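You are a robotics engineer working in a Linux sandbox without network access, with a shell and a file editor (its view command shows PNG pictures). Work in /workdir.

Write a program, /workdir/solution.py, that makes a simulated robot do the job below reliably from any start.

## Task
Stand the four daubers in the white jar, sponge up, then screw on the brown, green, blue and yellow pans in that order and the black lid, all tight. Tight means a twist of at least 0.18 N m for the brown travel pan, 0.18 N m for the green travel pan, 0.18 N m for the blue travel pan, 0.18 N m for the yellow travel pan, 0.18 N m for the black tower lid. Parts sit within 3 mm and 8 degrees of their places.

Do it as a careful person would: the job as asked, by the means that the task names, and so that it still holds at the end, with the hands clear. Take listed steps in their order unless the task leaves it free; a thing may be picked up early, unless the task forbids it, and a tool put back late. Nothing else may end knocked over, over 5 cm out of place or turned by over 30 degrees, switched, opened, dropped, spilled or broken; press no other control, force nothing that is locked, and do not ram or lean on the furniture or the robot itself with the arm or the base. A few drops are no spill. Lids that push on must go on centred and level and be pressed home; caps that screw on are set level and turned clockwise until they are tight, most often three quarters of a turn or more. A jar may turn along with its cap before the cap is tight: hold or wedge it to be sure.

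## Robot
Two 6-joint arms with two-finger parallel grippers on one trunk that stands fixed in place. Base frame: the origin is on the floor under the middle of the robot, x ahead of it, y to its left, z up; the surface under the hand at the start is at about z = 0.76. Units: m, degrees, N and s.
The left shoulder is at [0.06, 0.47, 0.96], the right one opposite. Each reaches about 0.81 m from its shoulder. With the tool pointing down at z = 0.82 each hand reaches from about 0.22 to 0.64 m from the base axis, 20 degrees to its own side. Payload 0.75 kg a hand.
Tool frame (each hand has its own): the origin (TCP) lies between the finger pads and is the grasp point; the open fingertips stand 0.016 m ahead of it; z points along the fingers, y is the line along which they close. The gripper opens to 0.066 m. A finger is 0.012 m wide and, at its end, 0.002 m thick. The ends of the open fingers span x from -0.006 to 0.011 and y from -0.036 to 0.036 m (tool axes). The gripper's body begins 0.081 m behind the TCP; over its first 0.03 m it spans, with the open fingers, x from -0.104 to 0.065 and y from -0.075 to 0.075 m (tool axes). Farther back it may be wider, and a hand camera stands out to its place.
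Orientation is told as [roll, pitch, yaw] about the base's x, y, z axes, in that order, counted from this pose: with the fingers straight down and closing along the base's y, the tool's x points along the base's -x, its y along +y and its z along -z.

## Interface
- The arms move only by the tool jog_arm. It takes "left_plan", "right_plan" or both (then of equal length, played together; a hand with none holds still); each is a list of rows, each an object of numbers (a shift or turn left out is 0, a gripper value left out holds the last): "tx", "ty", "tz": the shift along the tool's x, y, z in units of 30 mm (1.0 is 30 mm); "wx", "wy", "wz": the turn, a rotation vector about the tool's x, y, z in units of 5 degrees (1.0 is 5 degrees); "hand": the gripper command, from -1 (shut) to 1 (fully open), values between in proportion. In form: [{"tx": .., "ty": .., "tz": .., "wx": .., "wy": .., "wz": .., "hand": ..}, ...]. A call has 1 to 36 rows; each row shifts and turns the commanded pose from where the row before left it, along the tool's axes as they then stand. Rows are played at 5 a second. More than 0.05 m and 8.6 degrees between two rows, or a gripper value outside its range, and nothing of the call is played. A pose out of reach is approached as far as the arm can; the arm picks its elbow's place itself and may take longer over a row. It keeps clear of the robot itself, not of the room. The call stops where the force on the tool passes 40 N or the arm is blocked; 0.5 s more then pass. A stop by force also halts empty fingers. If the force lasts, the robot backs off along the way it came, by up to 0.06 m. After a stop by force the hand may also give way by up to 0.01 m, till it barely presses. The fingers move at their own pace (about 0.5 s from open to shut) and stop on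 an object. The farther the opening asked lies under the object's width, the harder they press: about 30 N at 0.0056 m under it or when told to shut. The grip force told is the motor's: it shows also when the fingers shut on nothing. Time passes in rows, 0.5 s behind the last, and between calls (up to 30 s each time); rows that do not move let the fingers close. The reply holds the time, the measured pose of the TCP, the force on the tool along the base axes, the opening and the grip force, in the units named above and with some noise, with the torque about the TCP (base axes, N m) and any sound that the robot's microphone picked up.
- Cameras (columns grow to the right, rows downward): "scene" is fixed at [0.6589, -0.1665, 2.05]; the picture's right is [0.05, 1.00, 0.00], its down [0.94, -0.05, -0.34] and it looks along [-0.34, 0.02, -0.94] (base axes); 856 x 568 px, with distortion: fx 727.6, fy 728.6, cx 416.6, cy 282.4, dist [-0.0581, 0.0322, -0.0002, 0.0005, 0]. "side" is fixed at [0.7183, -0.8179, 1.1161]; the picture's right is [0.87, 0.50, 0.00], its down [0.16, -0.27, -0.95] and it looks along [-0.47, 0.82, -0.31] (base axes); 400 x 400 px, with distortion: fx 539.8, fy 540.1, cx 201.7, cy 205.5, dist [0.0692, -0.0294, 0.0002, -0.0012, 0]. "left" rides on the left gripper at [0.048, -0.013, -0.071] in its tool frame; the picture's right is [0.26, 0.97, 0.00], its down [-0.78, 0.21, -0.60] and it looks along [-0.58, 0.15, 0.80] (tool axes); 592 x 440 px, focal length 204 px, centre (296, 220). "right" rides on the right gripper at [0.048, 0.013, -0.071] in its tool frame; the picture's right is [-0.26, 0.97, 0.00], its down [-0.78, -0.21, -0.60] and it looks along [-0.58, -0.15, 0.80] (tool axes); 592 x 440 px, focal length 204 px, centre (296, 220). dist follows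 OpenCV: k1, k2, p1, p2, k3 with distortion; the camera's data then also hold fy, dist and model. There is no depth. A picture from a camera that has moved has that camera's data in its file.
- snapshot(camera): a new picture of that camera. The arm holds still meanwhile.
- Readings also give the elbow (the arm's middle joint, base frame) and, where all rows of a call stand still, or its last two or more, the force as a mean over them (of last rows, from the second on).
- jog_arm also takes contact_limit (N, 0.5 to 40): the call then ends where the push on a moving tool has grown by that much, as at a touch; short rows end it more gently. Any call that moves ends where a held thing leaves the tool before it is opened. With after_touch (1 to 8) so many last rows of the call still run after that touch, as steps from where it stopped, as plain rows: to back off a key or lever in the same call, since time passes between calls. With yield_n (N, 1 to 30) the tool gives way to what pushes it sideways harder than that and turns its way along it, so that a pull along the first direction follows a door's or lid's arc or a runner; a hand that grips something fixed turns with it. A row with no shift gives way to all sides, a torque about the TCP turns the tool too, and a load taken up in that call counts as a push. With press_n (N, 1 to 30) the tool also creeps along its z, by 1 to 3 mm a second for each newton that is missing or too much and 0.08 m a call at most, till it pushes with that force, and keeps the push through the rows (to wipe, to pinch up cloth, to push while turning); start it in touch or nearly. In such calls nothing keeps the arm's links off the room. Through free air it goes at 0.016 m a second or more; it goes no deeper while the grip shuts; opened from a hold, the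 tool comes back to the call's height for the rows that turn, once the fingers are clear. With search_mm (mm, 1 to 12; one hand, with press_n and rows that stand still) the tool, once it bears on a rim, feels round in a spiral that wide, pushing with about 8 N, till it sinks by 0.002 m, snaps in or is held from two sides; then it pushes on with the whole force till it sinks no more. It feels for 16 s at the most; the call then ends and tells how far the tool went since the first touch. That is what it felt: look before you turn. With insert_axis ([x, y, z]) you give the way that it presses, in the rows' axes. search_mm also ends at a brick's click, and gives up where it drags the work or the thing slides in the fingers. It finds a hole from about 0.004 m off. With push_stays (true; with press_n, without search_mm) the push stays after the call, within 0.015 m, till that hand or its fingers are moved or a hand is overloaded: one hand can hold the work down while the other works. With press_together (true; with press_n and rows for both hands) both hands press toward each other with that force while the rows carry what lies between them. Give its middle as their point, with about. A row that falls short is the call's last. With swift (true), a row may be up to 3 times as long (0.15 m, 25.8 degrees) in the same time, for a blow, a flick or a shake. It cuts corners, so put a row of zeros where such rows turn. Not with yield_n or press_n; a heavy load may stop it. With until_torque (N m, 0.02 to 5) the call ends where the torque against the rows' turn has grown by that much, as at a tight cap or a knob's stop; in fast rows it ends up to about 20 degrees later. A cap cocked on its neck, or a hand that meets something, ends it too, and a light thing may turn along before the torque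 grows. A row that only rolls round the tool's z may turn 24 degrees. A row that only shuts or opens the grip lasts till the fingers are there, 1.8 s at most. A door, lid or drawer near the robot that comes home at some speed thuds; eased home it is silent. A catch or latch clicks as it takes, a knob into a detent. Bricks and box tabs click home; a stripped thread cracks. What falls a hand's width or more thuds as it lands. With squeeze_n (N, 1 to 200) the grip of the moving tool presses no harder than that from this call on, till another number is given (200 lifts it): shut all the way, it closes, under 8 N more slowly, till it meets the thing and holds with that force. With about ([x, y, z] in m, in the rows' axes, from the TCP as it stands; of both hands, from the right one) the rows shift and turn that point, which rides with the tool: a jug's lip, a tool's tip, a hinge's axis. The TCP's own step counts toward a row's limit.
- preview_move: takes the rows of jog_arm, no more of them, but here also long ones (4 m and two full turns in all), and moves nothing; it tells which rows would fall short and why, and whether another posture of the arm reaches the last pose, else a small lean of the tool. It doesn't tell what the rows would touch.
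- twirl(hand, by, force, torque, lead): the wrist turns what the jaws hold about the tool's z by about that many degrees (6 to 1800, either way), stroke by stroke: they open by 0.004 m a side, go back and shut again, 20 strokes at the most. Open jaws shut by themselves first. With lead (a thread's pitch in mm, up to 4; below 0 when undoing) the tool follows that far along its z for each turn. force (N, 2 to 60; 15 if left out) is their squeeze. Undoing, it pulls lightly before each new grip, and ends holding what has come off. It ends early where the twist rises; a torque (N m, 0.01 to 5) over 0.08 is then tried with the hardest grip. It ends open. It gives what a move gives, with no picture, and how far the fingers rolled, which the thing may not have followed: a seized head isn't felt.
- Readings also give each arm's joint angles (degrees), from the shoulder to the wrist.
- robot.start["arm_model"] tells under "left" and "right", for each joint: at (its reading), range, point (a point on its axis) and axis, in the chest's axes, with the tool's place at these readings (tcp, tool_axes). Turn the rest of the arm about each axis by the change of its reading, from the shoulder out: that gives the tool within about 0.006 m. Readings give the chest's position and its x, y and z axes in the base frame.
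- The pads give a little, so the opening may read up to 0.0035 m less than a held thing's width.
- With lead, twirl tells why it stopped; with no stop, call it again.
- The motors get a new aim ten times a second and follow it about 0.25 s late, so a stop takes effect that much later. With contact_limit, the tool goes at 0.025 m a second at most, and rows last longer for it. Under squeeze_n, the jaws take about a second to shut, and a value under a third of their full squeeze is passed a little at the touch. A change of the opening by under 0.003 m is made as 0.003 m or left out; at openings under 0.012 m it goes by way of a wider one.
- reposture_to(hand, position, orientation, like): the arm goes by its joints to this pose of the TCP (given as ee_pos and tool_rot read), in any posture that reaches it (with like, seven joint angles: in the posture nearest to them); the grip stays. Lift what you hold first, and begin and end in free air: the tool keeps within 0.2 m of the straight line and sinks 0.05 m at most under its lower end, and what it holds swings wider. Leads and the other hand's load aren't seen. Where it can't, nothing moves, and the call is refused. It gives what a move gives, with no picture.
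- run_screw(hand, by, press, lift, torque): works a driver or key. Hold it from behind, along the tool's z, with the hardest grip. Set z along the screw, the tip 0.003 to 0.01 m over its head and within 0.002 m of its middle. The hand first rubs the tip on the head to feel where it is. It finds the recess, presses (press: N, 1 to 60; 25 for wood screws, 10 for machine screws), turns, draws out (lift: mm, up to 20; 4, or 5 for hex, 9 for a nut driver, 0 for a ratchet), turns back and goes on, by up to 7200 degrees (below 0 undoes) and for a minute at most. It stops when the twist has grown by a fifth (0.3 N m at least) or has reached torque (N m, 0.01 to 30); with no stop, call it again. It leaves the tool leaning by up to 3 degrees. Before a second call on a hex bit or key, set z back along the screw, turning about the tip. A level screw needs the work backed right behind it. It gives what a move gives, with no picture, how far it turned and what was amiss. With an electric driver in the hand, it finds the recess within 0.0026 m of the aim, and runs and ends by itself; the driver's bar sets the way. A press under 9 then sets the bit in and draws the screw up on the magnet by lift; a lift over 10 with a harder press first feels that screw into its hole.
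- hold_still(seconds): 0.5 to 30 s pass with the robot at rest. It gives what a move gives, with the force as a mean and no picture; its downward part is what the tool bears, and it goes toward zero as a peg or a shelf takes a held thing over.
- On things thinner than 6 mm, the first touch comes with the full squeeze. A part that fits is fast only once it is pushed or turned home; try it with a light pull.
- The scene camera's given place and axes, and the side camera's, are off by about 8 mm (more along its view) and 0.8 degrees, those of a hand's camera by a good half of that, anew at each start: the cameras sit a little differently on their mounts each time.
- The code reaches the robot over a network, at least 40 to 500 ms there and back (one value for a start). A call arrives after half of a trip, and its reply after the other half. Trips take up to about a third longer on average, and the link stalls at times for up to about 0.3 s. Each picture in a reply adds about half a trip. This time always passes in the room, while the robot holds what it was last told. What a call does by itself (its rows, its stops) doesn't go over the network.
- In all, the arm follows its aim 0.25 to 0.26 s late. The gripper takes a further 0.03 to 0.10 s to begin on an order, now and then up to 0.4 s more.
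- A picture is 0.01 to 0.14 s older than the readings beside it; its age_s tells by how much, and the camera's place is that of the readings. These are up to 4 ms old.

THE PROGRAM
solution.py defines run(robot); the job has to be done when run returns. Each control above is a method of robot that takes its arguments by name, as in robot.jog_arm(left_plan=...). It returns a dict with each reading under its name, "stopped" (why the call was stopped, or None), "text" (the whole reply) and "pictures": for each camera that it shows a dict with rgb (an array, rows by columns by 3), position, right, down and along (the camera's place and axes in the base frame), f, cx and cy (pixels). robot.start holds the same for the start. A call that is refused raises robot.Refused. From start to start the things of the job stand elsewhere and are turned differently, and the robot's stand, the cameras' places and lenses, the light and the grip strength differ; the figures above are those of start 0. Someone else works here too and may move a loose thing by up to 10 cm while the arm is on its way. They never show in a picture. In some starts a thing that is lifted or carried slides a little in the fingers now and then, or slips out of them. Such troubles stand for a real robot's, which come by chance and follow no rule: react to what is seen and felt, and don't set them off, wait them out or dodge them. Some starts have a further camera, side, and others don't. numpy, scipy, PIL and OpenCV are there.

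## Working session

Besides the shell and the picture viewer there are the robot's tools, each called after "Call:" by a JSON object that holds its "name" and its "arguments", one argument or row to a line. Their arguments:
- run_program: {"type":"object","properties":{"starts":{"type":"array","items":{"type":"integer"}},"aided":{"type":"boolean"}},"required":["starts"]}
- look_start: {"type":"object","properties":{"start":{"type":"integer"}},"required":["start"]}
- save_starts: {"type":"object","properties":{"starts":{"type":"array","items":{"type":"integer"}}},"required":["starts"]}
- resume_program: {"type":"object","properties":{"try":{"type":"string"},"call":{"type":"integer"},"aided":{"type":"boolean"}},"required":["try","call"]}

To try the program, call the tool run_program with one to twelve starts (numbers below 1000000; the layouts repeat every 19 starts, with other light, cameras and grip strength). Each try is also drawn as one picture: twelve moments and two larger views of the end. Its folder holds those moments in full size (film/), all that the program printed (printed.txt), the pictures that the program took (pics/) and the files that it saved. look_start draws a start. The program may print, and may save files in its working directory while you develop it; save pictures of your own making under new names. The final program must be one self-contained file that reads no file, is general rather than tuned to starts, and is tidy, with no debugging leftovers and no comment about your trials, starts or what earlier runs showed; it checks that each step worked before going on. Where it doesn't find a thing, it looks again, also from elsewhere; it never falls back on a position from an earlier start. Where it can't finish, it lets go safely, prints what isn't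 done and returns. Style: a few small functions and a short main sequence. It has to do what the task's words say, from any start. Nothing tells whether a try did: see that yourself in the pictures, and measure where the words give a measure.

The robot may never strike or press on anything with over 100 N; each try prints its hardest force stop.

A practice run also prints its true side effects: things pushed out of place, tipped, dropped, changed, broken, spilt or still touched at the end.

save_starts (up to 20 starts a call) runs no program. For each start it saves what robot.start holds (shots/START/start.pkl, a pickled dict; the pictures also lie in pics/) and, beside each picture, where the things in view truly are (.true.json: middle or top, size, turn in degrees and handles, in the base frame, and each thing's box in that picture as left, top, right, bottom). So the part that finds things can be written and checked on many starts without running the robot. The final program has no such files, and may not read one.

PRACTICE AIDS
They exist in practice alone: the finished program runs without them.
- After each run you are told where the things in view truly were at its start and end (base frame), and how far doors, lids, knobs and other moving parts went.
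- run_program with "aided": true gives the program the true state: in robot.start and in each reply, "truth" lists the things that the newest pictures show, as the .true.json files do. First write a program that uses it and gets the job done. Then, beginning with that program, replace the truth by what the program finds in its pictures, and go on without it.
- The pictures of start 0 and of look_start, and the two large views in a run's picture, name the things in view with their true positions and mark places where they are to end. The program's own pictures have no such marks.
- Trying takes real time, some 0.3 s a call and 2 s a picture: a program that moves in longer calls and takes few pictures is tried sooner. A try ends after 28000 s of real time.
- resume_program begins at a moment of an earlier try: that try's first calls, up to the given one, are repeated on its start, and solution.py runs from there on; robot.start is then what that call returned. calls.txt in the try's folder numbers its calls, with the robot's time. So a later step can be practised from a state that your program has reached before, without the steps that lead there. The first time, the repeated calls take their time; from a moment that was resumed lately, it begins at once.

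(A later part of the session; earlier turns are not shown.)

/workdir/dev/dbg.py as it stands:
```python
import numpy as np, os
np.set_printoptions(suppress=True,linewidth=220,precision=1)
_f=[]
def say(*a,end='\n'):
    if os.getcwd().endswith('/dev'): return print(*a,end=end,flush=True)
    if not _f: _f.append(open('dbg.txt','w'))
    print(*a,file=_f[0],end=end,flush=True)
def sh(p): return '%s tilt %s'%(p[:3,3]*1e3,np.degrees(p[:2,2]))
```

```bash
cd /workdir/dev; cat p6_handle.py
```

```text
from p5_plan import *

# ---------------------------------------------------------------- getting ready, and looking over the table

CAPS = ["brown", "green", "blue", "yellow", "lid"]
FIRST_LEVEL, TIER = 0.0292, 0.014
Move = collections.namedtuple("Move", "arm part grip azimuth goal tool")


class Job:
    """The arms, what is done so far, and where the parts were last seen."""

    def __init__(self, robot):
        self.robot, self.left, self.right = robot, Arm(robot, "left"), Arm(robot, "right")
        self.scene_pose, self.tower, self.loose = None, None, []
        self.daubers_in, self.caps_tight = 0, 0

    def others(self, part=None):
        return [other for other in self.loose + [self.tower] if other is not None and other is not part]

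    def replace(self, old, new):
        if old is self.tower:
            self.tower = new
        else:
            self.loose = [part for part in self.loose if part is not old] + ([new] if new else [])
        return new


def cap_level(index):
    return FIRST_LEVEL + index * TIER


def park(arm, parts):
    """Take the arm out of the scene camera's view, and open its hand."""
    goal = arm.base @ pointing([0.24, arm.sign * 0.44, 1.03], 0)
    if norm((goal - arm.pose)[:3, 3]) > 0.05:
        if arm.pose[2, 3] < 0.12:
            arm.move(raised(arm.pose, min(0.03, 0.12 - arm.pose[2, 3])))
        travel(arm, goal, parts, 0.03)
    if arm.opening < 0.06:
        arm.grip(0.066)


def scene_view(job):
    for arm in (job.right, job.left):
        park(arm, job.others())
    view = View(job.robot.snapshot(camera="scene")["pictures"]["scene"])
    if job.scene_pose is not None:
        view.pose = job.scene_pose
    return view


def calibrate(arm):
    """Find the hand camera's mount and the arm's errors from looks at the board."""
    taken = []
    for x, y, z, azimuth in [(-0.06, 0.17, 0.15, 30), (-0.03, 0.19, 0.12, 75), (-0.05, 0.2, 0.12, 10),
                             (-0.06, 0.12, 0.13, 50), (0, 0.21, 0.17, 100), (-0.07, 0.16, 0.19, 0)]:
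        goal = pointing([x, arm.sign * y, z], -arm.sign * azimuth)
        if arm.posture(goal) is None:
            continue
        arm.move(goal)
        taken.append((arm.snapshot(), arm.angles))
        mount = fit_mount([view for view, _ in taken], arm.side, arm.opening) if len(taken) > 2 else None
        if mount is None:
            continue
        arm.mount, now = mount, arm.angles
        for view, arm.angles in taken:
            arm.place_view(view)
            if fit_board(view):
                arm.learn(view)
        arm.angles = now
        say("calibrated", arm.side, len(taken), len(arm.looks), (mount - MOUNTS[arm.side])[:3, 3] * 1000, np.degrees(arm.errors[:9]), arm.errors[9:] * 1000)  #dbg
        if len(arm.looks) > 1:
            return
    raise Trouble("the %s hand's camera could not be calibrated" % arm.side)


def get_ready(job):
    view = scene_view(job)
    board = find_board(view)
    if board is None:
        raise Trouble("the board was not found")
    for arm in (job.left, job.right):
        if len(arm.looks) < 2:
            arm.base = inverse(board)
            calibrate(arm)
            park(arm, [])
    job.scene_pose = view.pose


def sweep(job):
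    """Views of the board and its surroundings from the hands."""
    for arm in (job.right, job.left):
        for x, y in ((-0.1, 0.24), (0.03, 0.24), (0.03, 0.08), (-0.1, 0.08)):
            goal = pointing([x, arm.sign * y, 0.18], 0)
            if arm.posture(goal) is not None:
                travel(arm, goal, job.others())
                yield arm.look()
        park(arm, job.others())


def pick_out(wanted, views):
    """The wanted parts, each given by its kind and level, as far as the views show them."""
    found, missing = [], collections.Counter(wanted)
    for view in views:
        for kind, level in +missing:
            for part in find_parts(kind, view, level):
                if missing[kind, level] and all(
                        norm((part.top - other.top)[:2]) > max(radius(other.kind), 0.012) for other in found):
                    found.append(part)
                    missing[kind, level] -= 1
        if not +missing:
            break
    return found


def survey(job, closely):
    """Find the tower and the loose parts. If the tower's tight top is hidden, the next cap is on it already."""
    caps = [(kind, 0.0) for kind in CAPS[job.caps_tight:]]
    top = (CAPS[job.caps_tight - 1], cap_level(job.caps_tight - 1)) if job.caps_tight else ("jar", 0.0)
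    scene = [scene_view(job)]
    views = itertools.chain(sweep(job), scene) if closely else itertools.chain(scene, sweep(job))
    found = pick_out(caps + [top] + [("dauber", 0.0)] * (4 - job.daubers_in), views)
    job.loose = [part for part in found if part.kind != top[0]]
    towers = [part for part in found if part.kind == top[0]]
    if not towers and caps and job.daubers_in == 4:
        job.loose = [part for part in found if part.kind != caps[0][0]]
        towers = pick_out([(caps[0][0], cap_level(job.caps_tight))], scene)
    say("survey", *["%s%s%s" % (p.kind[:3], (p.foot[:2] * 1000).round().astype(int), "t%d" % p.tilt if p.tilt > 3 else "") for p in towers + job.loose])  #dbg
    for arm in (job.right, job.left):
        park(arm, job.others())
    if not towers:
        raise Trouble("the jar was not found")
    job.tower = towers[0]


# ---------------------------------------------------------------- taking parts and putting them down

def seen_again(view, part):
    """The part as this view shows it, near where it was."""
    near = [other for other in find_parts(part.kind, view, part.level)
            if norm((other.top - part.top)[:2]) < (0.025 if part.kind == "dauber" else 0.12)]
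    seen = near[0] if near else still_there(view, part)
    if seen is None:
        raise Trouble("the %s is not where it was" % part.kind)
    say("   seen", part.kind, sh(seen.pose), "moved", (seen.pose - part.pose)[:3, 3] * 1000)  #dbg
    return seen


def sits_well(arm, view):
    """Whether the load is still where it was gripped; if so, its place in the fingers is measured anew."""
    load, expected = arm.load, arm.pose @ arm.load.pose
    pose, quality = fit_part("sponge" if load.kind == "dauber" else load.kind, view, expected, HELD, (8, 5, 3, 2))
    say("   load", arm.robot.pics, sh(inverse(arm.pose) @ pose), "was", sh(load.pose), "q %.2f" % quality)  #dbg
    if quality < 0.5 or norm((pose - expected)[:3, 3]) > 0.004:
        return False
    arm.load = load.at(inverse(arm.pose) @ pose)
    return True


def look_with_load(arm):
    view = arm.look()
    if not sits_well(arm, view):
        raise Trouble("the %s has slipped in the fingers" % arm.load.kind)
    return view


def holds(arm, kind):
    return abs(arm.opening - 2 * radius(kind) + 0.0015) < 0.003


def take(job, arm, part, grip, azimuth):
    """Look at the part from above the grip and lift it. If it lies otherwise or is gripped badly, it stays."""
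    if abs(arm.opening - grip.opening) > 0.003:
        arm.grip(grip.opening)
    tool = grip_pose(part.pose, grip, azimuth)
    try:
        travel(arm, raised(tool, HOVER), job.others())
        seen = job.replace(part, seen_again(arm.look(), part))
        if norm((seen.pose - part.pose)[:3, 3]) > 0.007 or seen.pose[:3, 2] @ part.pose[:3, 2] < 0.995:
            return seen
        tool = grip_pose(seen.pose, grip, azimuth)
        arm.move(raised(tool, height(seen.kind) + 0.012 - grip.along), 0.0012)
        arm.move(raised(tool, 0.006), 0.005, 0.012)
        arm.move(tool, 0.001, 0.012)
    except Trouble:
        arm.failed_grips.append(tool)
        raise
    arm.grip(0, squeeze_n=15 if seen.kind == "dauber" else 200)
    say("   grip", arm.opening, arm.reply[arm.side + "_gripper_force"], arm.miss(tool) * 1000)  #dbg
    if not holds(arm, seen.kind) or abs(arm.miss(tool)[2]) > 0.0028:
        arm.grip(grip.opening, squeeze_n=200)
        arm.move(raised(arm.pose, 0.03), 0.008, 0.012)
        say("   bad grip")  #dbg
        return seen
    in_hand = inverse(arm.pose) @ seen.pose
    in_hand[1, 3] -= carry(in_hand, UP * grip.along)[1]
    arm.load, arm.release = seen.at(in_hand), grip.opening
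    job.replace(seen, None)
    arm.move(raised(arm.pose, 0.02), 0.008, 0.012)
    return seen


def tool_for(arm, pose, like):
    """The tool's pose, turned as little as may be from the given one, at which its load has this pose."""
    axis = like[:3, :3] @ arm.load.pose[:3, 2]
    rotation = turn(np.cross(axis, pose[:3, 2])) @ like[:3, :3]
    return frame(rotation, pose[:3, 3] - rotation @ arm.load.pose[:3, 3])


def let_go(arm):
    arm.grip(arm.release, squeeze_n=200)
    arm.load = None
    arm.move(raised(arm.pose, 0.03), 0.008, 0.012)


def put_down(job, arm, goal, like, depth=0.001):
    """Set the load down with the goal's pose, or up to so much deeper, the tool being about as given."""
    travel(arm, raised(like, 0.03), job.others(), 0.004)
    sits_well(arm, arm.look())
    lower(arm, raised(tool_for(arm, goal.pose, like), -depth))
    let_go(arm)
    if job.tower is None:
        job.tower = goal
    else:
        job.loose.append(goal)


def free_spots(job, part, cost):
    """The spots on the board with room for the part and a finite cost, the cheapest and roomiest first."""
    spots = at_height(lattice(np.arange(-0.075, 0.076, 0.015), np.arange(-0.225, 0.226, 0.015)), 0)
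    gaps = np.array([gap_to(spot[None], job.others(part)) for spot in spots]) - radius(part.kind)
    costs = np.array([cost(spot) + 0.2 * norm(spot - part.foot) for spot in spots]) - 2 * np.minimum(gaps, 0.045)
    return [spots[i] for i in np.argsort(costs) if gaps[i] > 0.012 and np.isfinite(costs[i])]


def builder_cost(job, spot):
    """How awkward a spot is for the right hand to work at from straight above."""
    away, ahead = norm((spot - job.right.shoulder)[:2]), carry(inverse(job.right.base), spot)[0]
    return np.inf if away > 0.57 or ahead < 0.27 else 3 * (max(away - 0.49, 0) + max(0.31 - ahead, 0))


def upright_grip(job, part, others):
    """The azimuth at which the right hand can take the part along its axis, or None."""
    return None if part.tilt > 45 else best_azimuth(job.right, part, grip_for(part), others, 0.045)


def can_go_on(job, part, others):
    """Whether the right hand can take the part along its axis, or stand it up if it lies."""
    if part.tilt < 45:
        return upright_grip(job, part, others) is not None
    return any(best_azimuth(job.right, part, grip_for(part, lean), others, 0.075) is not None for lean in (45, -45))


def plan_move(job, part, cost):
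    """A way to bring the part to a free spot, or None. A lying part is stood up, or else laid down elsewhere."""
    others, spots = job.others(part), free_spots(job, part, cost)
    groups = [(45, -45), (90, -90)] if part.tilt > 45 else [(0, 12, 24, 36)]
    for leans, spare in itertools.product(groups, (0.075, 0.025)):
        for lean, arm in itertools.product(leans, (job.right, job.left)):
            grip, flat = grip_for(part, lean), abs(lean) == 90
            azimuth = best_azimuth(arm, part, grip, others, spare)
            rests = [lying(degrees) for degrees in range(0, 360, 45)] if flat else [np.eye(3)]
            for spot, rest in itertools.product(spots, rests) if azimuth is not None else ():
                goal = part.at(frame(rest, spot + UP * (radius(part.kind) if flat else part.level)))
                there = best_azimuth(arm, goal, grip, others, spare)
                if there is not None and can_go_on(job, goal, others):
                    return Move(arm, part, grip, azimuth, goal, grip_pose(goal.pose, grip, there))
    return None


def plan_room(job, part, cost):
    """A way to clear away a loose part that keeps this one from being moved, or None."""
    nearest = sorted(job.others(part), key=lambda other: norm(other.foot - part.foot))
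    for count in (1, 2):
        for gone in itertools.combinations([other for other in nearest if other is not job.tower], count):
            cleared = copy.copy(job)
            for other in gone:
                cleared.replace(other, None)
            later = plan_move(cleared, part, cost)
            move = later and plan_move(job, gone[0], lambda spot: builder_cost(job, spot) if min(
                norm(spot - part.foot), norm(spot - later.goal.foot)) > 0.075 else np.inf)
            if move:
                return move
    return None


def move_part(job, part, cost):
    """Bring the part to a cheap spot, or else move what is in the way; gives the part as it is then."""
    move = plan_move(job, part, cost) or plan_room(job, part, cost)
    if move is None:
        job.left.failed_grips, job.right.failed_grips = [], []
        raise Trouble("there is no way to move the %s" % part.kind)
    say("move", move.part.kind, move.arm.side, move.grip, move.azimuth, "to", move.goal.foot * 1000)  #dbg
    park(job.left if move.arm is job.right else job.right, job.others())
    moved = take(job, move.arm, move.part, move.grip, move.azimuth)
    if move.arm.load:
        put_down(job, move.arm, move.goal, move.tool)
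        moved = move.goal
    return moved if move.part is part else part


def fetch(job, kind):
    """Get a part of this kind into the right hand, held along its axis."""
    parts = [part for part in job.loose if part.kind == kind]
    if not parts:
        raise Trouble("no loose %s was found" % kind)
    part = min(parts, key=lambda p: (upright_grip(job, p, job.others(p)) is None, norm(p.foot - job.tower.foot)))
    for _ in range(8):
        azimuth = upright_grip(job, part, job.others(part))
        if azimuth is None:
            part = move_part(job, part, lambda spot: builder_cost(job, spot))
        else:
            park(job.left, job.others())
            part = take(job, job.right, part, grip_for(part), azimuth)
            if job.right.load:
                return
    raise Trouble("the %s could not be taken" % kind)
```

```bash
cd /workdir/dev; cat head.txt; cat p1_geom.py p2_arm.py
```

```text
"""Stand four daubers in a jar, then screw four pans and a lid onto it, all tight.

The right hand builds. The left hand holds the jar while a cap is tightened, and hands over what lies out of the
right one's reach. The grid on the board tells where each camera truly is.
"""
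import collections
import copy
import itertools

import cv2
import numpy as np
from scipy.optimize import least_squares
from scipy.spatial.transform import Rotation
from dbg import *  #dbg

# ---------------------------------------------------------------- geometry
# All places are kept in the board's frame: origin in the middle of its top face, axes near the base's.

UP = np.array([0.0, 0.0, 1.0])
DOWNWARD = np.diag([-1.0, 1.0, -1.0])
BOARD_TOP, BOARD_THICK, BOARD_HALF = 0.766, 0.006, np.array([0.11, 0.26])
PITCH, GRID_FIRST, GRID_LAST = 0.02, np.array([-0.095, -0.25]), np.array([0.105, 0.25])


def turn(vector):
    return Rotation.from_rotvec(vector).as_matrix()


def turn_of(matrix):
    return Rotation.from_matrix(matrix).as_rotvec()


def yaw(degrees):
    return turn(UP * np.radians(degrees))


def norm(v):
    return float(np.linalg.norm(v))


def unit(v):
    return v / np.linalg.norm(v, axis=-1, keepdims=True)


def frame(rotation, place):
    pose = np.eye(4)
    pose[:3, :3], pose[:3, 3] = rotation, place
    return pose


def upright(place):
    return frame(np.eye(3), place)


def inverse(pose):
    return frame(pose[:3, :3].T, -pose[:3, :3].T @ pose[:3, 3])


def carry(pose, points):
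    return np.asarray(points) @ pose[:3, :3].T + pose[:3, 3]


def nudged(pose, change):
    """The pose turned about its own origin by change[:3] and shifted by change[3:]."""
    return frame(turn(change[:3]) @ pose[:3, :3], pose[:3, 3] + change[3:])


def gauss_newton(residual, start, steps=3, delta=1e-5):
    x = np.array(start, float)
    for _ in range(steps):
        r = residual(x)
        jacobian = np.stack([(residual(x + delta * e) - r) / delta for e in np.eye(len(x))], 1)
        x -= np.linalg.lstsq(jacobian, r, rcond=None)[0]
    return x, jacobian


class View:
    """A picture, freed of distortion, with the pose of its camera."""

    def __init__(self, picture):
        self.f, self.centre = picture["f"], np.array([picture["cx"], picture["cy"]]) - 0.5
        rgb = np.asarray(picture["rgb"])
        if picture.get("dist") is not None:
            lens = np.array([[self.f, 0, self.centre[0]], [0, picture["fy"], self.centre[1]], [0, 0, 1]])
            plain = lens.copy()
            plain[1, 1] = self.f
            maps = cv2.initUndistortRectifyMap(lens, np.array(picture["dist"], float), None, plain,
                                               rgb.shape[1::-1], cv2.CV_32F)
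            rgb = cv2.remap(rgb, *maps, cv2.INTER_CUBIC, borderMode=cv2.BORDER_REPLICATE)
        self.rgb = rgb.astype(np.float32)
        axes = np.stack([picture[k] for k in ("right", "down", "along")], 1)
        self.told = frame(Rotation.from_matrix(axes).as_matrix(), picture["position"])
        self.pose = self.told
        self.free = np.ones(rgb.shape[:2], bool)

    def project(self, points):
        p = carry(inverse(self.pose), points)
        return p[..., :2] / np.maximum(p[..., 2:], 1e-3) * self.f + self.centre

    def rays(self, pixels):
        p = (np.asarray(pixels, float) - self.centre) / self.f
        return np.concatenate([p, np.ones_like(p[..., :1])], -1)

    def on_plane(self, pixels, height):
        rays = self.rays(pixels) @ self.pose[:3, :3].T
        return self.pose[:3, 3] + rays * (height - self.pose[2, 3]) / np.minimum(rays[..., 2:], -1e-6)

    def sample(self, pixels, image=None):
        image = self.rgb if image is None else image
        flat = np.asarray(pixels, np.float32).reshape(-1, 2)
        padded = np.pad(flat, ((0, 256 - len(flat) % 256), (0, 0))).reshape(-1, 256, 2)
        values = cv2.remap(image, padded, None, cv2.INTER_LINEAR, borderMode=cv2.BORDER_REPLICATE)
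        return values.reshape((-1,) + image.shape[2:])[:len(flat)].reshape(pixels.shape[:-1] + image.shape[2:])

    def shows(self, pixels):
        """Whether these pixels are in the picture and not behind a finger."""
        p = np.round(pixels).astype(int)
        rows, columns = self.free.shape
        inside = (p[..., 0] > 2) & (p[..., 0] < columns - 3) & (p[..., 1] > 2) & (p[..., 1] < rows - 3)
        return inside & self.free[np.clip(p[..., 1], 0, rows - 1), np.clip(p[..., 0], 0, columns - 1)]


# ---------------------------------------------------------------- the board's grid tells where a camera is

def ridge_points(view):
    """Pixels on thin bright lines, and the direction of the line at each."""
    grey = np.log(cv2.GaussianBlur(view.rgb.mean(2), (0, 0), 1.2) + 12)
    gx, gy, xx, xy, yy = (cv2.Sobel(grey, cv2.CV_32F, i, j) / (8 if i + j == 1 else 4)
                          for i, j in ((1, 0), (0, 1), (2, 0), (1, 1), (0, 2)))
    gap = np.hypot((xx - yy) / 2, xy)
    bend = (xx + yy) / 2 - gap
    angle = 0.5 * np.arctan2(2 * xy, xx - yy)
    nx, ny = -np.sin(angle), np.cos(angle)
    shift = -(gx * nx + gy * ny) / np.minimum(bend, -1e-6)
    keep = (bend < -0.005) & (gap > -0.25 * bend) & (np.abs(shift) < 0.55) & view.free
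    rows, columns = np.nonzero(keep)
    normal = np.stack([nx[keep], ny[keep]], 1)
    pixels = np.stack([columns, rows], 1) + normal * shift[keep][:, None]
    one, other = view.sample(pixels[None] + np.array([3, -3])[:, None, None] * normal, grey)
    even = np.abs(one - other) < 1.2 * (grey[keep] - (one + other) / 2)
    even &= view.shows(pixels) & (grey[keep] > np.log(45))
    return pixels[even], (normal[:, ::-1] * [1, -1])[even]


def line_misses(view, pose, rays, family, lines):
    """Distance in pixels from each ray to its grid line (family 0: x is constant, 1: y is)."""
    normals = np.zeros_like(rays)
    normals[np.arange(len(rays)), family] = pose[2, 3]
    normals[:, 2] = lines - pose[:3, 3][family]
    normals = normals @ pose[:3, :3]
    return view.f * (normals * rays).sum(1) / np.hypot(normals[:, 0], normals[:, 1])


def square_up(view, pixels, along, rough):
    """Each point's family of lines, or -1. A rough pose is first turned till the lines run along the axes."""
    rays, start, change = view.rays(pixels), view.pose, np.zeros(3)

    def skews(x):
        axes = (turn(x) @ start[:3, :3])[[1, 0]]
        towards = unit(axes[:, None, :2] - rays[:, :2] * axes[:, None, 2:])
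        return towards[..., 0] * along[:, 1] - towards[..., 1] * along[:, 0]

    for width in (0.15, 0.1, 0.07, 0.05) if rough else ():
        off = np.abs(skews(change))
        family, index = off.argmin(0), np.arange(len(pixels))
        weight = 1 / (1 + (off.min(0) / width) ** 2) / np.sqrt(len(pixels))
        change, _ = gauss_newton(lambda x: np.r_[weight * skews(x)[family, index], 0.02 * x], change, 2)
    view.pose = nudged(start, np.r_[change, 0, 0, 0])
    off = np.abs(skews(change))
    return np.where(off.min(0) < 0.2, off.argmin(0), -1)


def match_pitch(view, pixels, family):
    """Raise or lower and shift the view's pose till the lines fall on the grid."""
    spots = view.on_plane(pixels, 0)[:, :2]
    values, middle = spots[np.arange(len(spots)), family], np.median(spots, 0)
    weight = np.exp(-((spots - middle) ** 2).sum(1) / (2 * 0.08 ** 2))
    height = view.pose[2, 3]
    scales = 1 + np.linspace(-1, 1, 81) * min(0.3, 0.03 / height)
    waves = weight * np.exp(2j * np.pi / PITCH * scales[:, None] * (values - middle[family]))
    sums = np.stack([waves[:, family == k].sum(1) for k in (0, 1)], 1)
    best = np.argmax(np.abs(sums).sum(1))
    place = view.pose[:3, 3]
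    scaled = middle + scales[best] * (place[:2] - middle)
    scaled += GRID_FIRST - middle - np.angle(sums[best]) * PITCH / (2 * np.pi)
    scaled -= np.round((scaled - place[:2]) / PITCH) * PITCH
    view.pose = frame(view.pose[:3, :3], np.r_[scaled, height * scales[best]])


def fit_lines(view, pixels, family):
    """Fit the pose to the nearest grid lines; gives the points that lie on one and the pose's spread."""
    rays, index = view.rays(pixels), np.arange(len(pixels))
    for width, radius in ((2.5, 0.06), (2.0, 0.09), (1.5, 0.14), (1.0, 0.3), (0.7, 1.0), (0.6, 1.0)):
        spots = view.on_plane(pixels, 0)[:, :2]
        first, start = GRID_FIRST[family], view.pose
        lines = first + np.round((spots[index, family] - first) / PITCH) * PITCH
        miss = line_misses(view, start, rays, family, lines)
        weight = np.exp(-((spots - np.median(spots, 0)) ** 2).sum(1) / (2 * radius ** 2)) / (1 + (miss / width) ** 2)
        change, jacobian = gauss_newton(lambda x: np.r_[
            weight * line_misses(view, nudged(start, x), rays, family, lines), x * [30, 30, 30, 200, 200, 200]],
            np.zeros(6), 2)
        view.pose = nudged(start, change)
    return np.abs(miss) < 0.7, np.sqrt(np.diag(np.linalg.inv(jacobian.T @ jacobian)))


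def fit_grid(view, margin):
    """Correct view.pose by the grid, up to whole squares; tells whether enough of the grid was seen."""
    start = view.pose
    pixels, along = ridge_points(view)
    spots = view.on_plane(pixels, 0)
    square = view.f * PITCH * start[2, 3] / ((spots - start[:3, 3]) ** 2).sum(1)
    keep = (np.abs(spots[:, :2]) < BOARD_HALF + margin).all(1) & (square > 6)
    pixels, along = pixels[keep], along[keep]
    for rough in ((False, True) if margin < 0.01 else (True,)):
        view.pose = start
        if len(pixels) < 150:
            break
        family = square_up(view, pixels, along, rough)
        if min((family == 0).sum(), (family == 1).sum()) < 50:
            continue
        if rough:
            match_pitch(view, pixels[family >= 0], family[family >= 0])
        on_line, spread = fit_lines(view, pixels[family >= 0], family[family >= 0])
        drift = np.median(view.on_plane(pixels, 0) - spots[keep], 0)[:2]
        view.pose[:2, 3] -= np.round(drift / PITCH) * PITCH
        counts = np.bincount(family[family >= 0][on_line], minlength=2)
        view.stats = (rough, counts, on_line.mean(), np.degrees(spread[:3].max()), 1000 * spread[3:].max())  #dbg
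        if on_line.mean() > 0.5 and counts.min() > 40 and spread[:3].max() < 0.008 and spread[3:].max() < 0.004:
            return True
    view.pose = start
    return False


def board_outline():
    """Points along the board's edge and the outward direction at each."""
    places, normals = [], []
    for axis, count in ((0, 40), (1, 24)):
        for sign in (-1, 1):
            spots = np.zeros((count, 3))
            spots[:, axis] = sign * BOARD_HALF[axis]
            spots[:, 1 - axis] = np.linspace(-0.97, 0.97, count) * BOARD_HALF[1 - axis]
            places.append(spots)
            normals.append(np.tile(np.eye(3)[axis] * sign, (count, 1)))
    return np.vstack(places), np.vstack(normals)


def outline_score(view, shifts, degrees=0.0):
    """How much brighter it is inside the board's outline than outside, for each shift of that outline."""
    places, normals = np.array(board_outline()) @ yaw(degrees).T
    places = places + np.c_[shifts, np.zeros(len(shifts))][:, None]
    inner, outer = (view.project(places + sign * 0.0045 * normals) for sign in (-1, 1))
    image = np.log(cv2.GaussianBlur(view.rgb[..., 0], (0, 0), 1.0) + 10)
    rise = np.clip(view.sample(inner, image) - view.sample(outer, image), -0.2, 0.5)
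    return (rise * (view.shows(inner) & view.shows(outer))).mean(1)


def lattice(xs, ys):
    return np.stack(np.meshgrid(xs, ys, indexing="ij"), -1).reshape(-1, 2)


def fit_board(view):
    """Correct a rough view.pose by the grid and by the board's outline; tells whether that worked."""
    if not fit_grid(view, 0.03):
        return False
    shifts = lattice(np.arange(-3, 4), np.arange(-3, 4)) * PITCH
    scores = outline_score(view, shifts)
    view.pose[:2, 3] -= shifts[scores.argmax()]
    best, second = np.sort(scores)[:-3:-1]
    view.margin = (best, second)  #dbg
    return best - second > 0.015 and fit_grid(view, 0.005)


def find_board(view):
    """The board's pose in the base frame, from a view of the whole table; None if it isn't seen."""
    view.pose = nudged(view.told, np.r_[0, 0, 0, 0, 0, -BOARD_TOP])
    shifts = lattice(np.arange(0.2, 0.6, 0.006), np.arange(-0.35, 0.35, 0.006))
    scores = {degrees: outline_score(view, shifts, degrees) for degrees in np.arange(-14, 15, 2)}
    degrees = max(scores, key=lambda d: scores[d].max())
    board = frame(yaw(degrees), np.r_[shifts[scores[degrees].argmax()], BOARD_TOP])
    view.pose = inverse(board) @ view.told
    view.margin = scores[degrees].max()  #dbg
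    if scores[degrees].max() < 0.12:
        return None
    fit_outline(view)
    return board


def find_edges(view, image, pixels, normals, reach):
    """The steepest rise of the image near each pixel along its normal, and how steep that is."""
    offsets = np.arange(-reach - 1.5, reach + 1.6, 0.5)
    values = view.sample(pixels[:, None] + offsets[:, None] * normals[:, None], image)
    slope = np.maximum(2 * np.gradient(values, axis=1), 1e-3)
    peak = offsets[(slope * np.exp(-(offsets / (1.2 * reach)) ** 2) * (np.abs(offsets) <= reach)).argmax(1)]
    weight = slope ** 3 * (np.abs(offsets - peak[:, None]) <= 1.5)
    return pixels + (weight @ offsets / weight.sum(1))[:, None] * normals, slope[offsets == peak[:, None]]


def fit_outline(view):
    """Correct a far camera's pose by the board's edges."""
    (places, outward), start, change = board_outline(), view.pose, np.zeros(6)
    image = cv2.GaussianBlur(view.rgb[..., 0], (0, 0), 1.2)
    normals = unit(view.project(places - 0.001 * outward) - view.project(places))

    def seen(x):
        view.pose = nudged(start, x)
        return view.project(places)

    for reach in (14, 10, 6, 3):
        found, slope = find_edges(view, image, seen(change), normals, reach)
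        for width in (reach / 2, reach / 4, reach / 8):
            weight = np.minimum(1, slope / 5) / np.sqrt(1 + (((seen(change) - found) * normals).sum(1) / width) ** 2)
            change, _ = gauss_newton(lambda x: np.r_[weight * ((seen(x) - found) * normals).sum(1), x / 0.01], change, 1)
    seen(change)
from p1_geom import *
import copy, itertools

# ---------------------------------------------------------------- the arms

JOINTS = [0, 1, 3, 4, 5, 6]
LIMITS = np.radians([[-165, -95, 22, -165, 14, -171], [165, 66, 165, 165, 120, 171]])
FRICTION = np.radians([0.23, 0.65, 0.42, 0.09, 0.07, 0.2])
TIP = np.array([0, 0, 0.02])
MOUNTS = {"left": frame(turn([-0.5437, -0.4185, 1.2641]), [0.04829, -0.01288, -0.07107]),
          "right": frame(turn([-0.4483, -0.5821, 1.7592]), [0.04805, 0.0129, -0.07119])}
FINGER = np.array([[13.2, 11.8, -8], [8.8, 0, 16], [-1.6, 0, 16], [-16.1, 3.9, -25]]) / 1000


class Chain:
    """Forward and inverse kinematics of one arm, in the base frame."""

    def __init__(self, model, chest):
        self.at = np.radians(model["at"])[JOINTS]
        self.points = np.array(model["point"])[JOINTS] + chest
        self.axes = unit(np.array(model["axis"])[JOINTS])
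        axes = Rotation.from_matrix(np.array(model["tool_axes"]).T).as_matrix()
        self.tool = frame(axes, np.array(model["tcp"]) + chest)
        upper, fore, self.hand = np.linalg.norm(np.diff([*self.points[[1, 2, 4]], self.tool[:3, 3]], axis=0), axis=1)
        self.reach = upper + fore

    def forward(self, angles):
        """The tool's pose, and how it turns and shifts with each joint."""
        pose, axes, points = np.eye(4), [], []
        turns = turn(self.axes * (angles - self.at)[:, None])
        for axis, point, rotation in zip(self.axes, self.points, turns):
            axes.append(pose[:3, :3] @ axis)
            points.append(carry(pose, point))
            pose = pose @ frame(rotation, point - rotation @ point)
        pose = pose @ self.tool
        return pose, np.c_[axes, np.cross(axes, pose[:3, 3] - np.array(points))].T

    def solve(self, goal, angles):
        """Joint angles near the given ones for this tool pose, or None."""
        for _ in range(40):
            pose, jacobian = self.forward(angles)
            miss = np.r_[turn_of(goal[:3, :3] @ pose[:3, :3].T), goal[:3, 3] - pose[:3, 3]]
            if norm(miss) < 1e-6:
                return angles
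            step = np.linalg.solve(jacobian.T @ jacobian + 1e-6 * np.eye(6), jacobian.T @ miss)
            angles = angles + step * min(1, 0.4 / np.abs(step).max())
        return None


def read_pose(reply, side):
    rotation = Rotation.from_euler("xyz", reply[side + "_tool_rot"], degrees=True).as_matrix()
    return frame(rotation @ DOWNWARD, reply[side + "_ee_pos"])


def rows_between(a, b):
    """The row from one pose to the next; halved where it would be too long."""
    step = inverse(a) @ b
    values = np.r_[step[:3, 3] / 0.03, np.degrees(turn_of(step[:3, :3])) / 5]
    if max(norm(values[:3]), norm(values[3:])) > 1.65:
        middle = nudged(a, change_between(a, b) / 2)
        return rows_between(a, middle) + rows_between(middle, b)
    return [dict(zip(("tx", "ty", "tz", "wx", "wy", "wz"), values.tolist()))]


def change_between(a, b):
    return np.r_[turn_of(b[:3, :3] @ a[:3, :3].T), b[:3, 3] - a[:3, 3]]


def eased(rows):
    """Shares of a way that takes so many rows at full pace, starting and ending gently."""
    count = int(np.ceil(rows)) + 2
    pace = np.minimum(1, np.minimum((np.arange(count) + 1) / 2, (count - np.arange(count)) ** 2 / 9))
    return np.cumsum(pace) / pace.sum()


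def finger_outlines(side, opening):
    """The edges of both fingers as the hand's camera sees them, in the tool's frame."""
    sign = 1 if side == "right" else -1
    return [(FINGER + [0, opening / 2, 0]) * [1, s * sign, 1] for s in (1, -1)]


def fit_mount(views, side, opening):
    """The camera's pose in the tool's frame, from the open fingers' edges in a few pictures; or None."""
    view = copy.copy(views[0])
    grey = cv2.GaussianBlur(np.max([v.rgb.mean(2) for v in views], 0), (0, 0), 0.9)
    edges = [(a + (b - a) * share, (b - a) * np.sign(a[1])) for outline in finger_outlines(side, opening)
             for a, b in zip(outline, outline[1:]) for share in np.linspace(0.15, 0.85, 12)]
    points, along = np.array(edges).transpose(1, 0, 2)
    view.pose = mount = MOUNTS[side]
    normals = unit(view.project(points + along * 1e-3) - view.project(points))[:, ::-1] * [-1, 1]
    shifts = np.array(list(itertools.product(np.arange(-0.016, 0.0161, 0.001), repeat=3)))
    pixels, image = view.project(points - shifts[:, None]), np.log(cv2.GaussianBlur(grey, (0, 0), 1.2) + 8)
    steps = view.sample(pixels + 3 * normals, image) - view.sample(pixels - 3 * normals, image)
    change = np.r_[0, 0, 0, shifts[np.clip(steps, -0.3, 0.6).mean(1).argmax()]]

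    def seen(x):
        view.pose = nudged(mount, x)
        return view.project(points)

    for reach in (5, 3.5, 3):
        offsets = np.linspace(-reach, reach, 33)
        values = view.sample(seen(change)[:, None] + offsets[:, None] * normals[:, None], grey)
        slope = np.maximum(np.gradient(values, axis=1), 1e-3) ** 3
        found = seen(change) + (slope @ offsets / slope.sum(1))[:, None] * normals
        clear = values[:, -1] > 1.5 * values[:, 0] + 8
        fit = least_squares(lambda x: np.r_[((seen(x) - found) * normals).sum(1) * clear / 0.6,
                                            x / np.repeat([0.005, 0.005], 3)], change, loss="soft_l1", x_scale=0.001)
        change = fit.x
    good = clear & (np.abs(fit.fun[:-6]) < 1)
    return nudged(mount, change) if good.reshape(6, -1).mean(1).min() > 0.4 else None


class Trouble(Exception):
    """A step did not work out."""


class Arm:
    """One arm, steered in the board's frame. Each look at the grid improves its calibration."""

    def __init__(self, robot, side):
        self.robot, self.side, self.sign = robot, side, 1 if side == "left" else -1
        self.chain = Chain(robot.start["arm_model"][side], np.array(robot.start["chest position"]))
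        self.base, self.mount = upright(-UP * BOARD_TOP), MOUNTS[side]
        self.errors, self.looks, self.rest = np.zeros(12), [], np.zeros(6)
        self.slack, self.landings = np.zeros(6), 0
        self.load, self.release, self.failed_grips = None, 0.066, []
        self.read(robot.start)

    def read(self, reply):
        self.reply, self.told = reply, read_pose(reply, self.side)
        angles = np.radians(reply[self.side + "_joint angles"])[JOINTS]
        solved = self.chain.solve(self.told, angles)
        self.angles = angles if solved is None else solved
        self.opening = reply[self.side + "_gripper_width"]

    def model(self, angles, errors):
        """The tool's true pose for these joint readings."""
        return nudged(np.eye(4), errors[6:]) @ self.base @ self.chain.forward(angles + errors[:6])[0]

    @property
    def pose(self):
        return nudged(self.model(self.angles, self.errors), self.rest)

    def solve(self, goal, near):
        """The joint readings at which the tool truly has this pose, or None."""
        placed = nudged(np.eye(4), self.errors[6:]) @ self.base
        angles = self.chain.solve(inverse(placed) @ nudged(goal, -self.rest), near + self.errors[:6])
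        return None if angles is None else angles - self.errors[:6]

    @property
    def shoulder(self):
        return carry(self.base, self.chain.points[1])

    def spare_reach(self, goal):
        return self.chain.reach - norm(carry(goal, -UP * self.chain.hand) - self.shoulder)

    def posture(self, goal):
        """Joint readings for this pose with the wrist bent downward and each joint well in its range, or None."""
        if self.spare_reach(goal) < 0:
            return None
        way = goal[:3, 3] - self.shoulder
        angles = self.solve(goal, np.r_[-self.sign * np.arctan2(way[1], way[0]), np.radians([20, 70, 0, 70, 0])])
        if angles is None:
            return None
        if angles[4] < 0:
            angles = angles * [1, 1, 1, 1, -1, 1] + [0, 0, 0, np.pi, 0, np.pi]
        angles = (angles + np.pi) % (2 * np.pi) - np.pi
        return angles if ((angles > LIMITS[0]) & (angles < LIMITS[1])).all() else None

    def route(self, goal, stride=0.035, swing=7.0):
        """Joint readings along the straight way to the goal."""
        start = self.pose
        bend = norm(change_between(start, goal)[:3])
        end = self.solve(goal, self.angles) if bend < 0.1 else self.posture(goal)
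        if end is None:
            raise Trouble("a pose is out of reach")
        shift, sweep = goal[:3, 3] - start[:3, 3], np.abs(end - self.angles)[3:].max()
        way = [self.angles]
        for share in eased(max(norm(shift) / stride, np.degrees(max(bend, sweep)) / swing)):
            angles = self.angles + share * (end - self.angles)
            rotation = turn(self.rest[:3]) @ self.model(angles, self.errors)[:3, :3]
            way.append(self.solve(frame(rotation, start[:3, 3] + share * shift), angles))
            if way[-1] is None:
                raise Trouble("a way is out of reach")
        return way

    def jog(self, rows, **options):
        for i in range(0, len(rows), 36):
            try:
                self.read(self.robot.jog_arm(**{self.side + "_plan": rows[i:i + 36]}, **options))
            except self.robot.Refused as refusal:
                raise Trouble(str(refusal))
            if self.reply["stopped"] or "press_n" in options:
                self.slack, self.landings = np.zeros(6), 0
            if self.reply["stopped"]:
                raise Trouble(self.reply["stopped"])

    def follow(self, way):
        """Lead the joints along this way. Each aim runs ahead by the joint's friction, and is eased at the end.

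        Where the arm lands is partly chance, so the sag is taken as a running mean of the last landings.
        """
        aims, lead = [way[0] + self.slack], self.slack
        for a, b in zip(way, way[1:]):
            moving = (np.abs(b - a) > 2e-4) | (np.abs(way[-1] - a) > 5e-4) & (np.sign(b - a) == np.sign(way[-1] - a))
            lead = np.where(moving, np.sign(b - a) * FRICTION, lead)
            aims.append(b + lead)
        poses = [self.chain.forward(aim)[0] for aim in aims + [aims[-1], aims[-1], way[-1]]]
        self.jog([row for a, b in zip(poses, poses[1:]) for row in rows_between(a, b)])
        self.landings = 1 if np.abs(way[-1] - way[0])[:5].max() > 0.2 else min(self.landings + 1, 2.5)
        self.slack = (way[-1] - self.angles) * (1 - 1 / self.landings)

    def miss(self, goal):
        """The way, in the tool's axes, from the fingertips to where the goal has them."""
        return carry(inverse(self.pose) @ goal, TIP) - TIP

    def trim(self, miss):
        """Shift the fingertips sideways by the wrist alone, which sticks less than the large joints."""
        pose, jacobian = self.chain.forward(self.angles)
        shifts = pose[:3, :3].T @ (jacobian[3:] + np.cross(jacobian[:3].T, pose[:3, :3] @ TIP).T)
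        step = np.linalg.solve(shifts[:2, 3:5], miss[:2])
        self.follow([self.angles, self.angles + np.r_[0, 0, 0, np.clip(step, -0.02, 0.02), 0]])

    def move(self, goal, within=0.012, stride=0.035):
        """Go straight to the goal, and correct till the fingertips are that near (along the tool, or 1.6 mm)."""
        trace = []  #dbg
        self.follow(self.route(goal, stride))
        for attempt in range(8):
            miss, bend = self.miss(goal), norm(change_between(self.pose, goal)[:3])
            trace.append(np.round(miss * 1000, 1))  #dbg
            deep_enough = abs(miss[2]) < max(within, 0.0016) and bend < max(0.03, 5 * within)
            if deep_enough and norm(miss[:2]) < within:
                break
            if deep_enough and norm(miss[:2]) < 0.003:
                self.trim(miss)
            elif attempt > 1 and norm(miss) > max(within, 0.01):
                raise Trouble("the %s arm is held up" % self.side)
            else:
                self.follow(self.route(goal, stride))
        if within < 0.003 and len(trace) > 3: say("   move", within * 1000, *trace, "%.1f" % np.degrees(bend))  #dbg

    def grip(self, opening, **options):
        self.jog([{"hand": float(np.clip(opening / 0.033 - 1, -1, 1))}, {}, {}], **options)

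    def snapshot(self):
        view = View(self.robot.snapshot(camera=self.side)["pictures"][self.side])
        crept = view.told @ inverse(MOUNTS[self.side])
        if norm((crept - self.told)[:3, 3]) > 0.0004:
            solved = self.chain.solve(crept, self.angles)
            self.angles, self.told = (self.angles if solved is None else solved), crept
        self.place_view(view)
        return view

    def place_view(self, view):
        """Give the view its expected pose, and mask the fingers in it."""
        hidden, view.pose = np.zeros(view.free.shape, np.uint8), self.mount
        for outline in finger_outlines(self.side, self.opening):
            outer, tip, heel, inner = view.project(outline)
            corners = [tip + 12 * (outer - tip), tip, heel, heel + 5 * (inner - heel)]
            corners.append([corners[0][0], corners[3][1]])
            cv2.fillPoly(hidden, [np.round(corners).astype(np.int32)], 1)
        view.free, view.pose = cv2.dilate(hidden, np.ones((7, 7))) == 0, self.pose @ self.mount

    def look(self):
        """A picture with its camera's pose corrected by the grid, where that is in view."""
        view = self.snapshot()
        expected = view.pose
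        if fit_grid(view, 0.005) and norm((view.pose - expected)[:3, 3]) < 0.008:
            self.learn(view)
        else:
            view.pose = expected
            say("   (no grid)")  #dbg
        self.robot.note(pose=view.pose, tool=self.pose, mount=self.mount, opening=self.opening, side=self.side)  #dbg
        if norm((view.pose - expected)[:3, 3]) > 0.0015: say("   look", self.robot.pics, (view.pose - expected)[:3, 3] * 1000)  #dbg
        return view

    def learn(self, view):
        seen = view.pose @ inverse(self.mount)
        self.looks = [(angles, pose) for angles, pose in self.looks if norm(angles - self.angles) > 0.06][-24:]
        self.looks.append((self.angles, seen))
        scale = np.repeat([0.002, 0.0005], 3)
        doubt = np.r_[[0.01] * 3, [0.05] * 3, 0.005, 0.005, 0.02, [0.02] * 3]

        def misses(x):
            return np.array([change_between(self.model(angles, x), pose) / scale for angles, pose in self.looks])

        weight = 1 / np.sqrt(1 + (misses(self.errors) ** 2).mean(1, keepdims=True) / 9 * (len(self.looks) > 4))
        self.errors, _ = gauss_newton(lambda x: np.r_[(weight * misses(x)).ravel(), x / doubt], self.errors, 2)
        self.rest = change_between(self.model(self.angles, self.errors), seen)
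```

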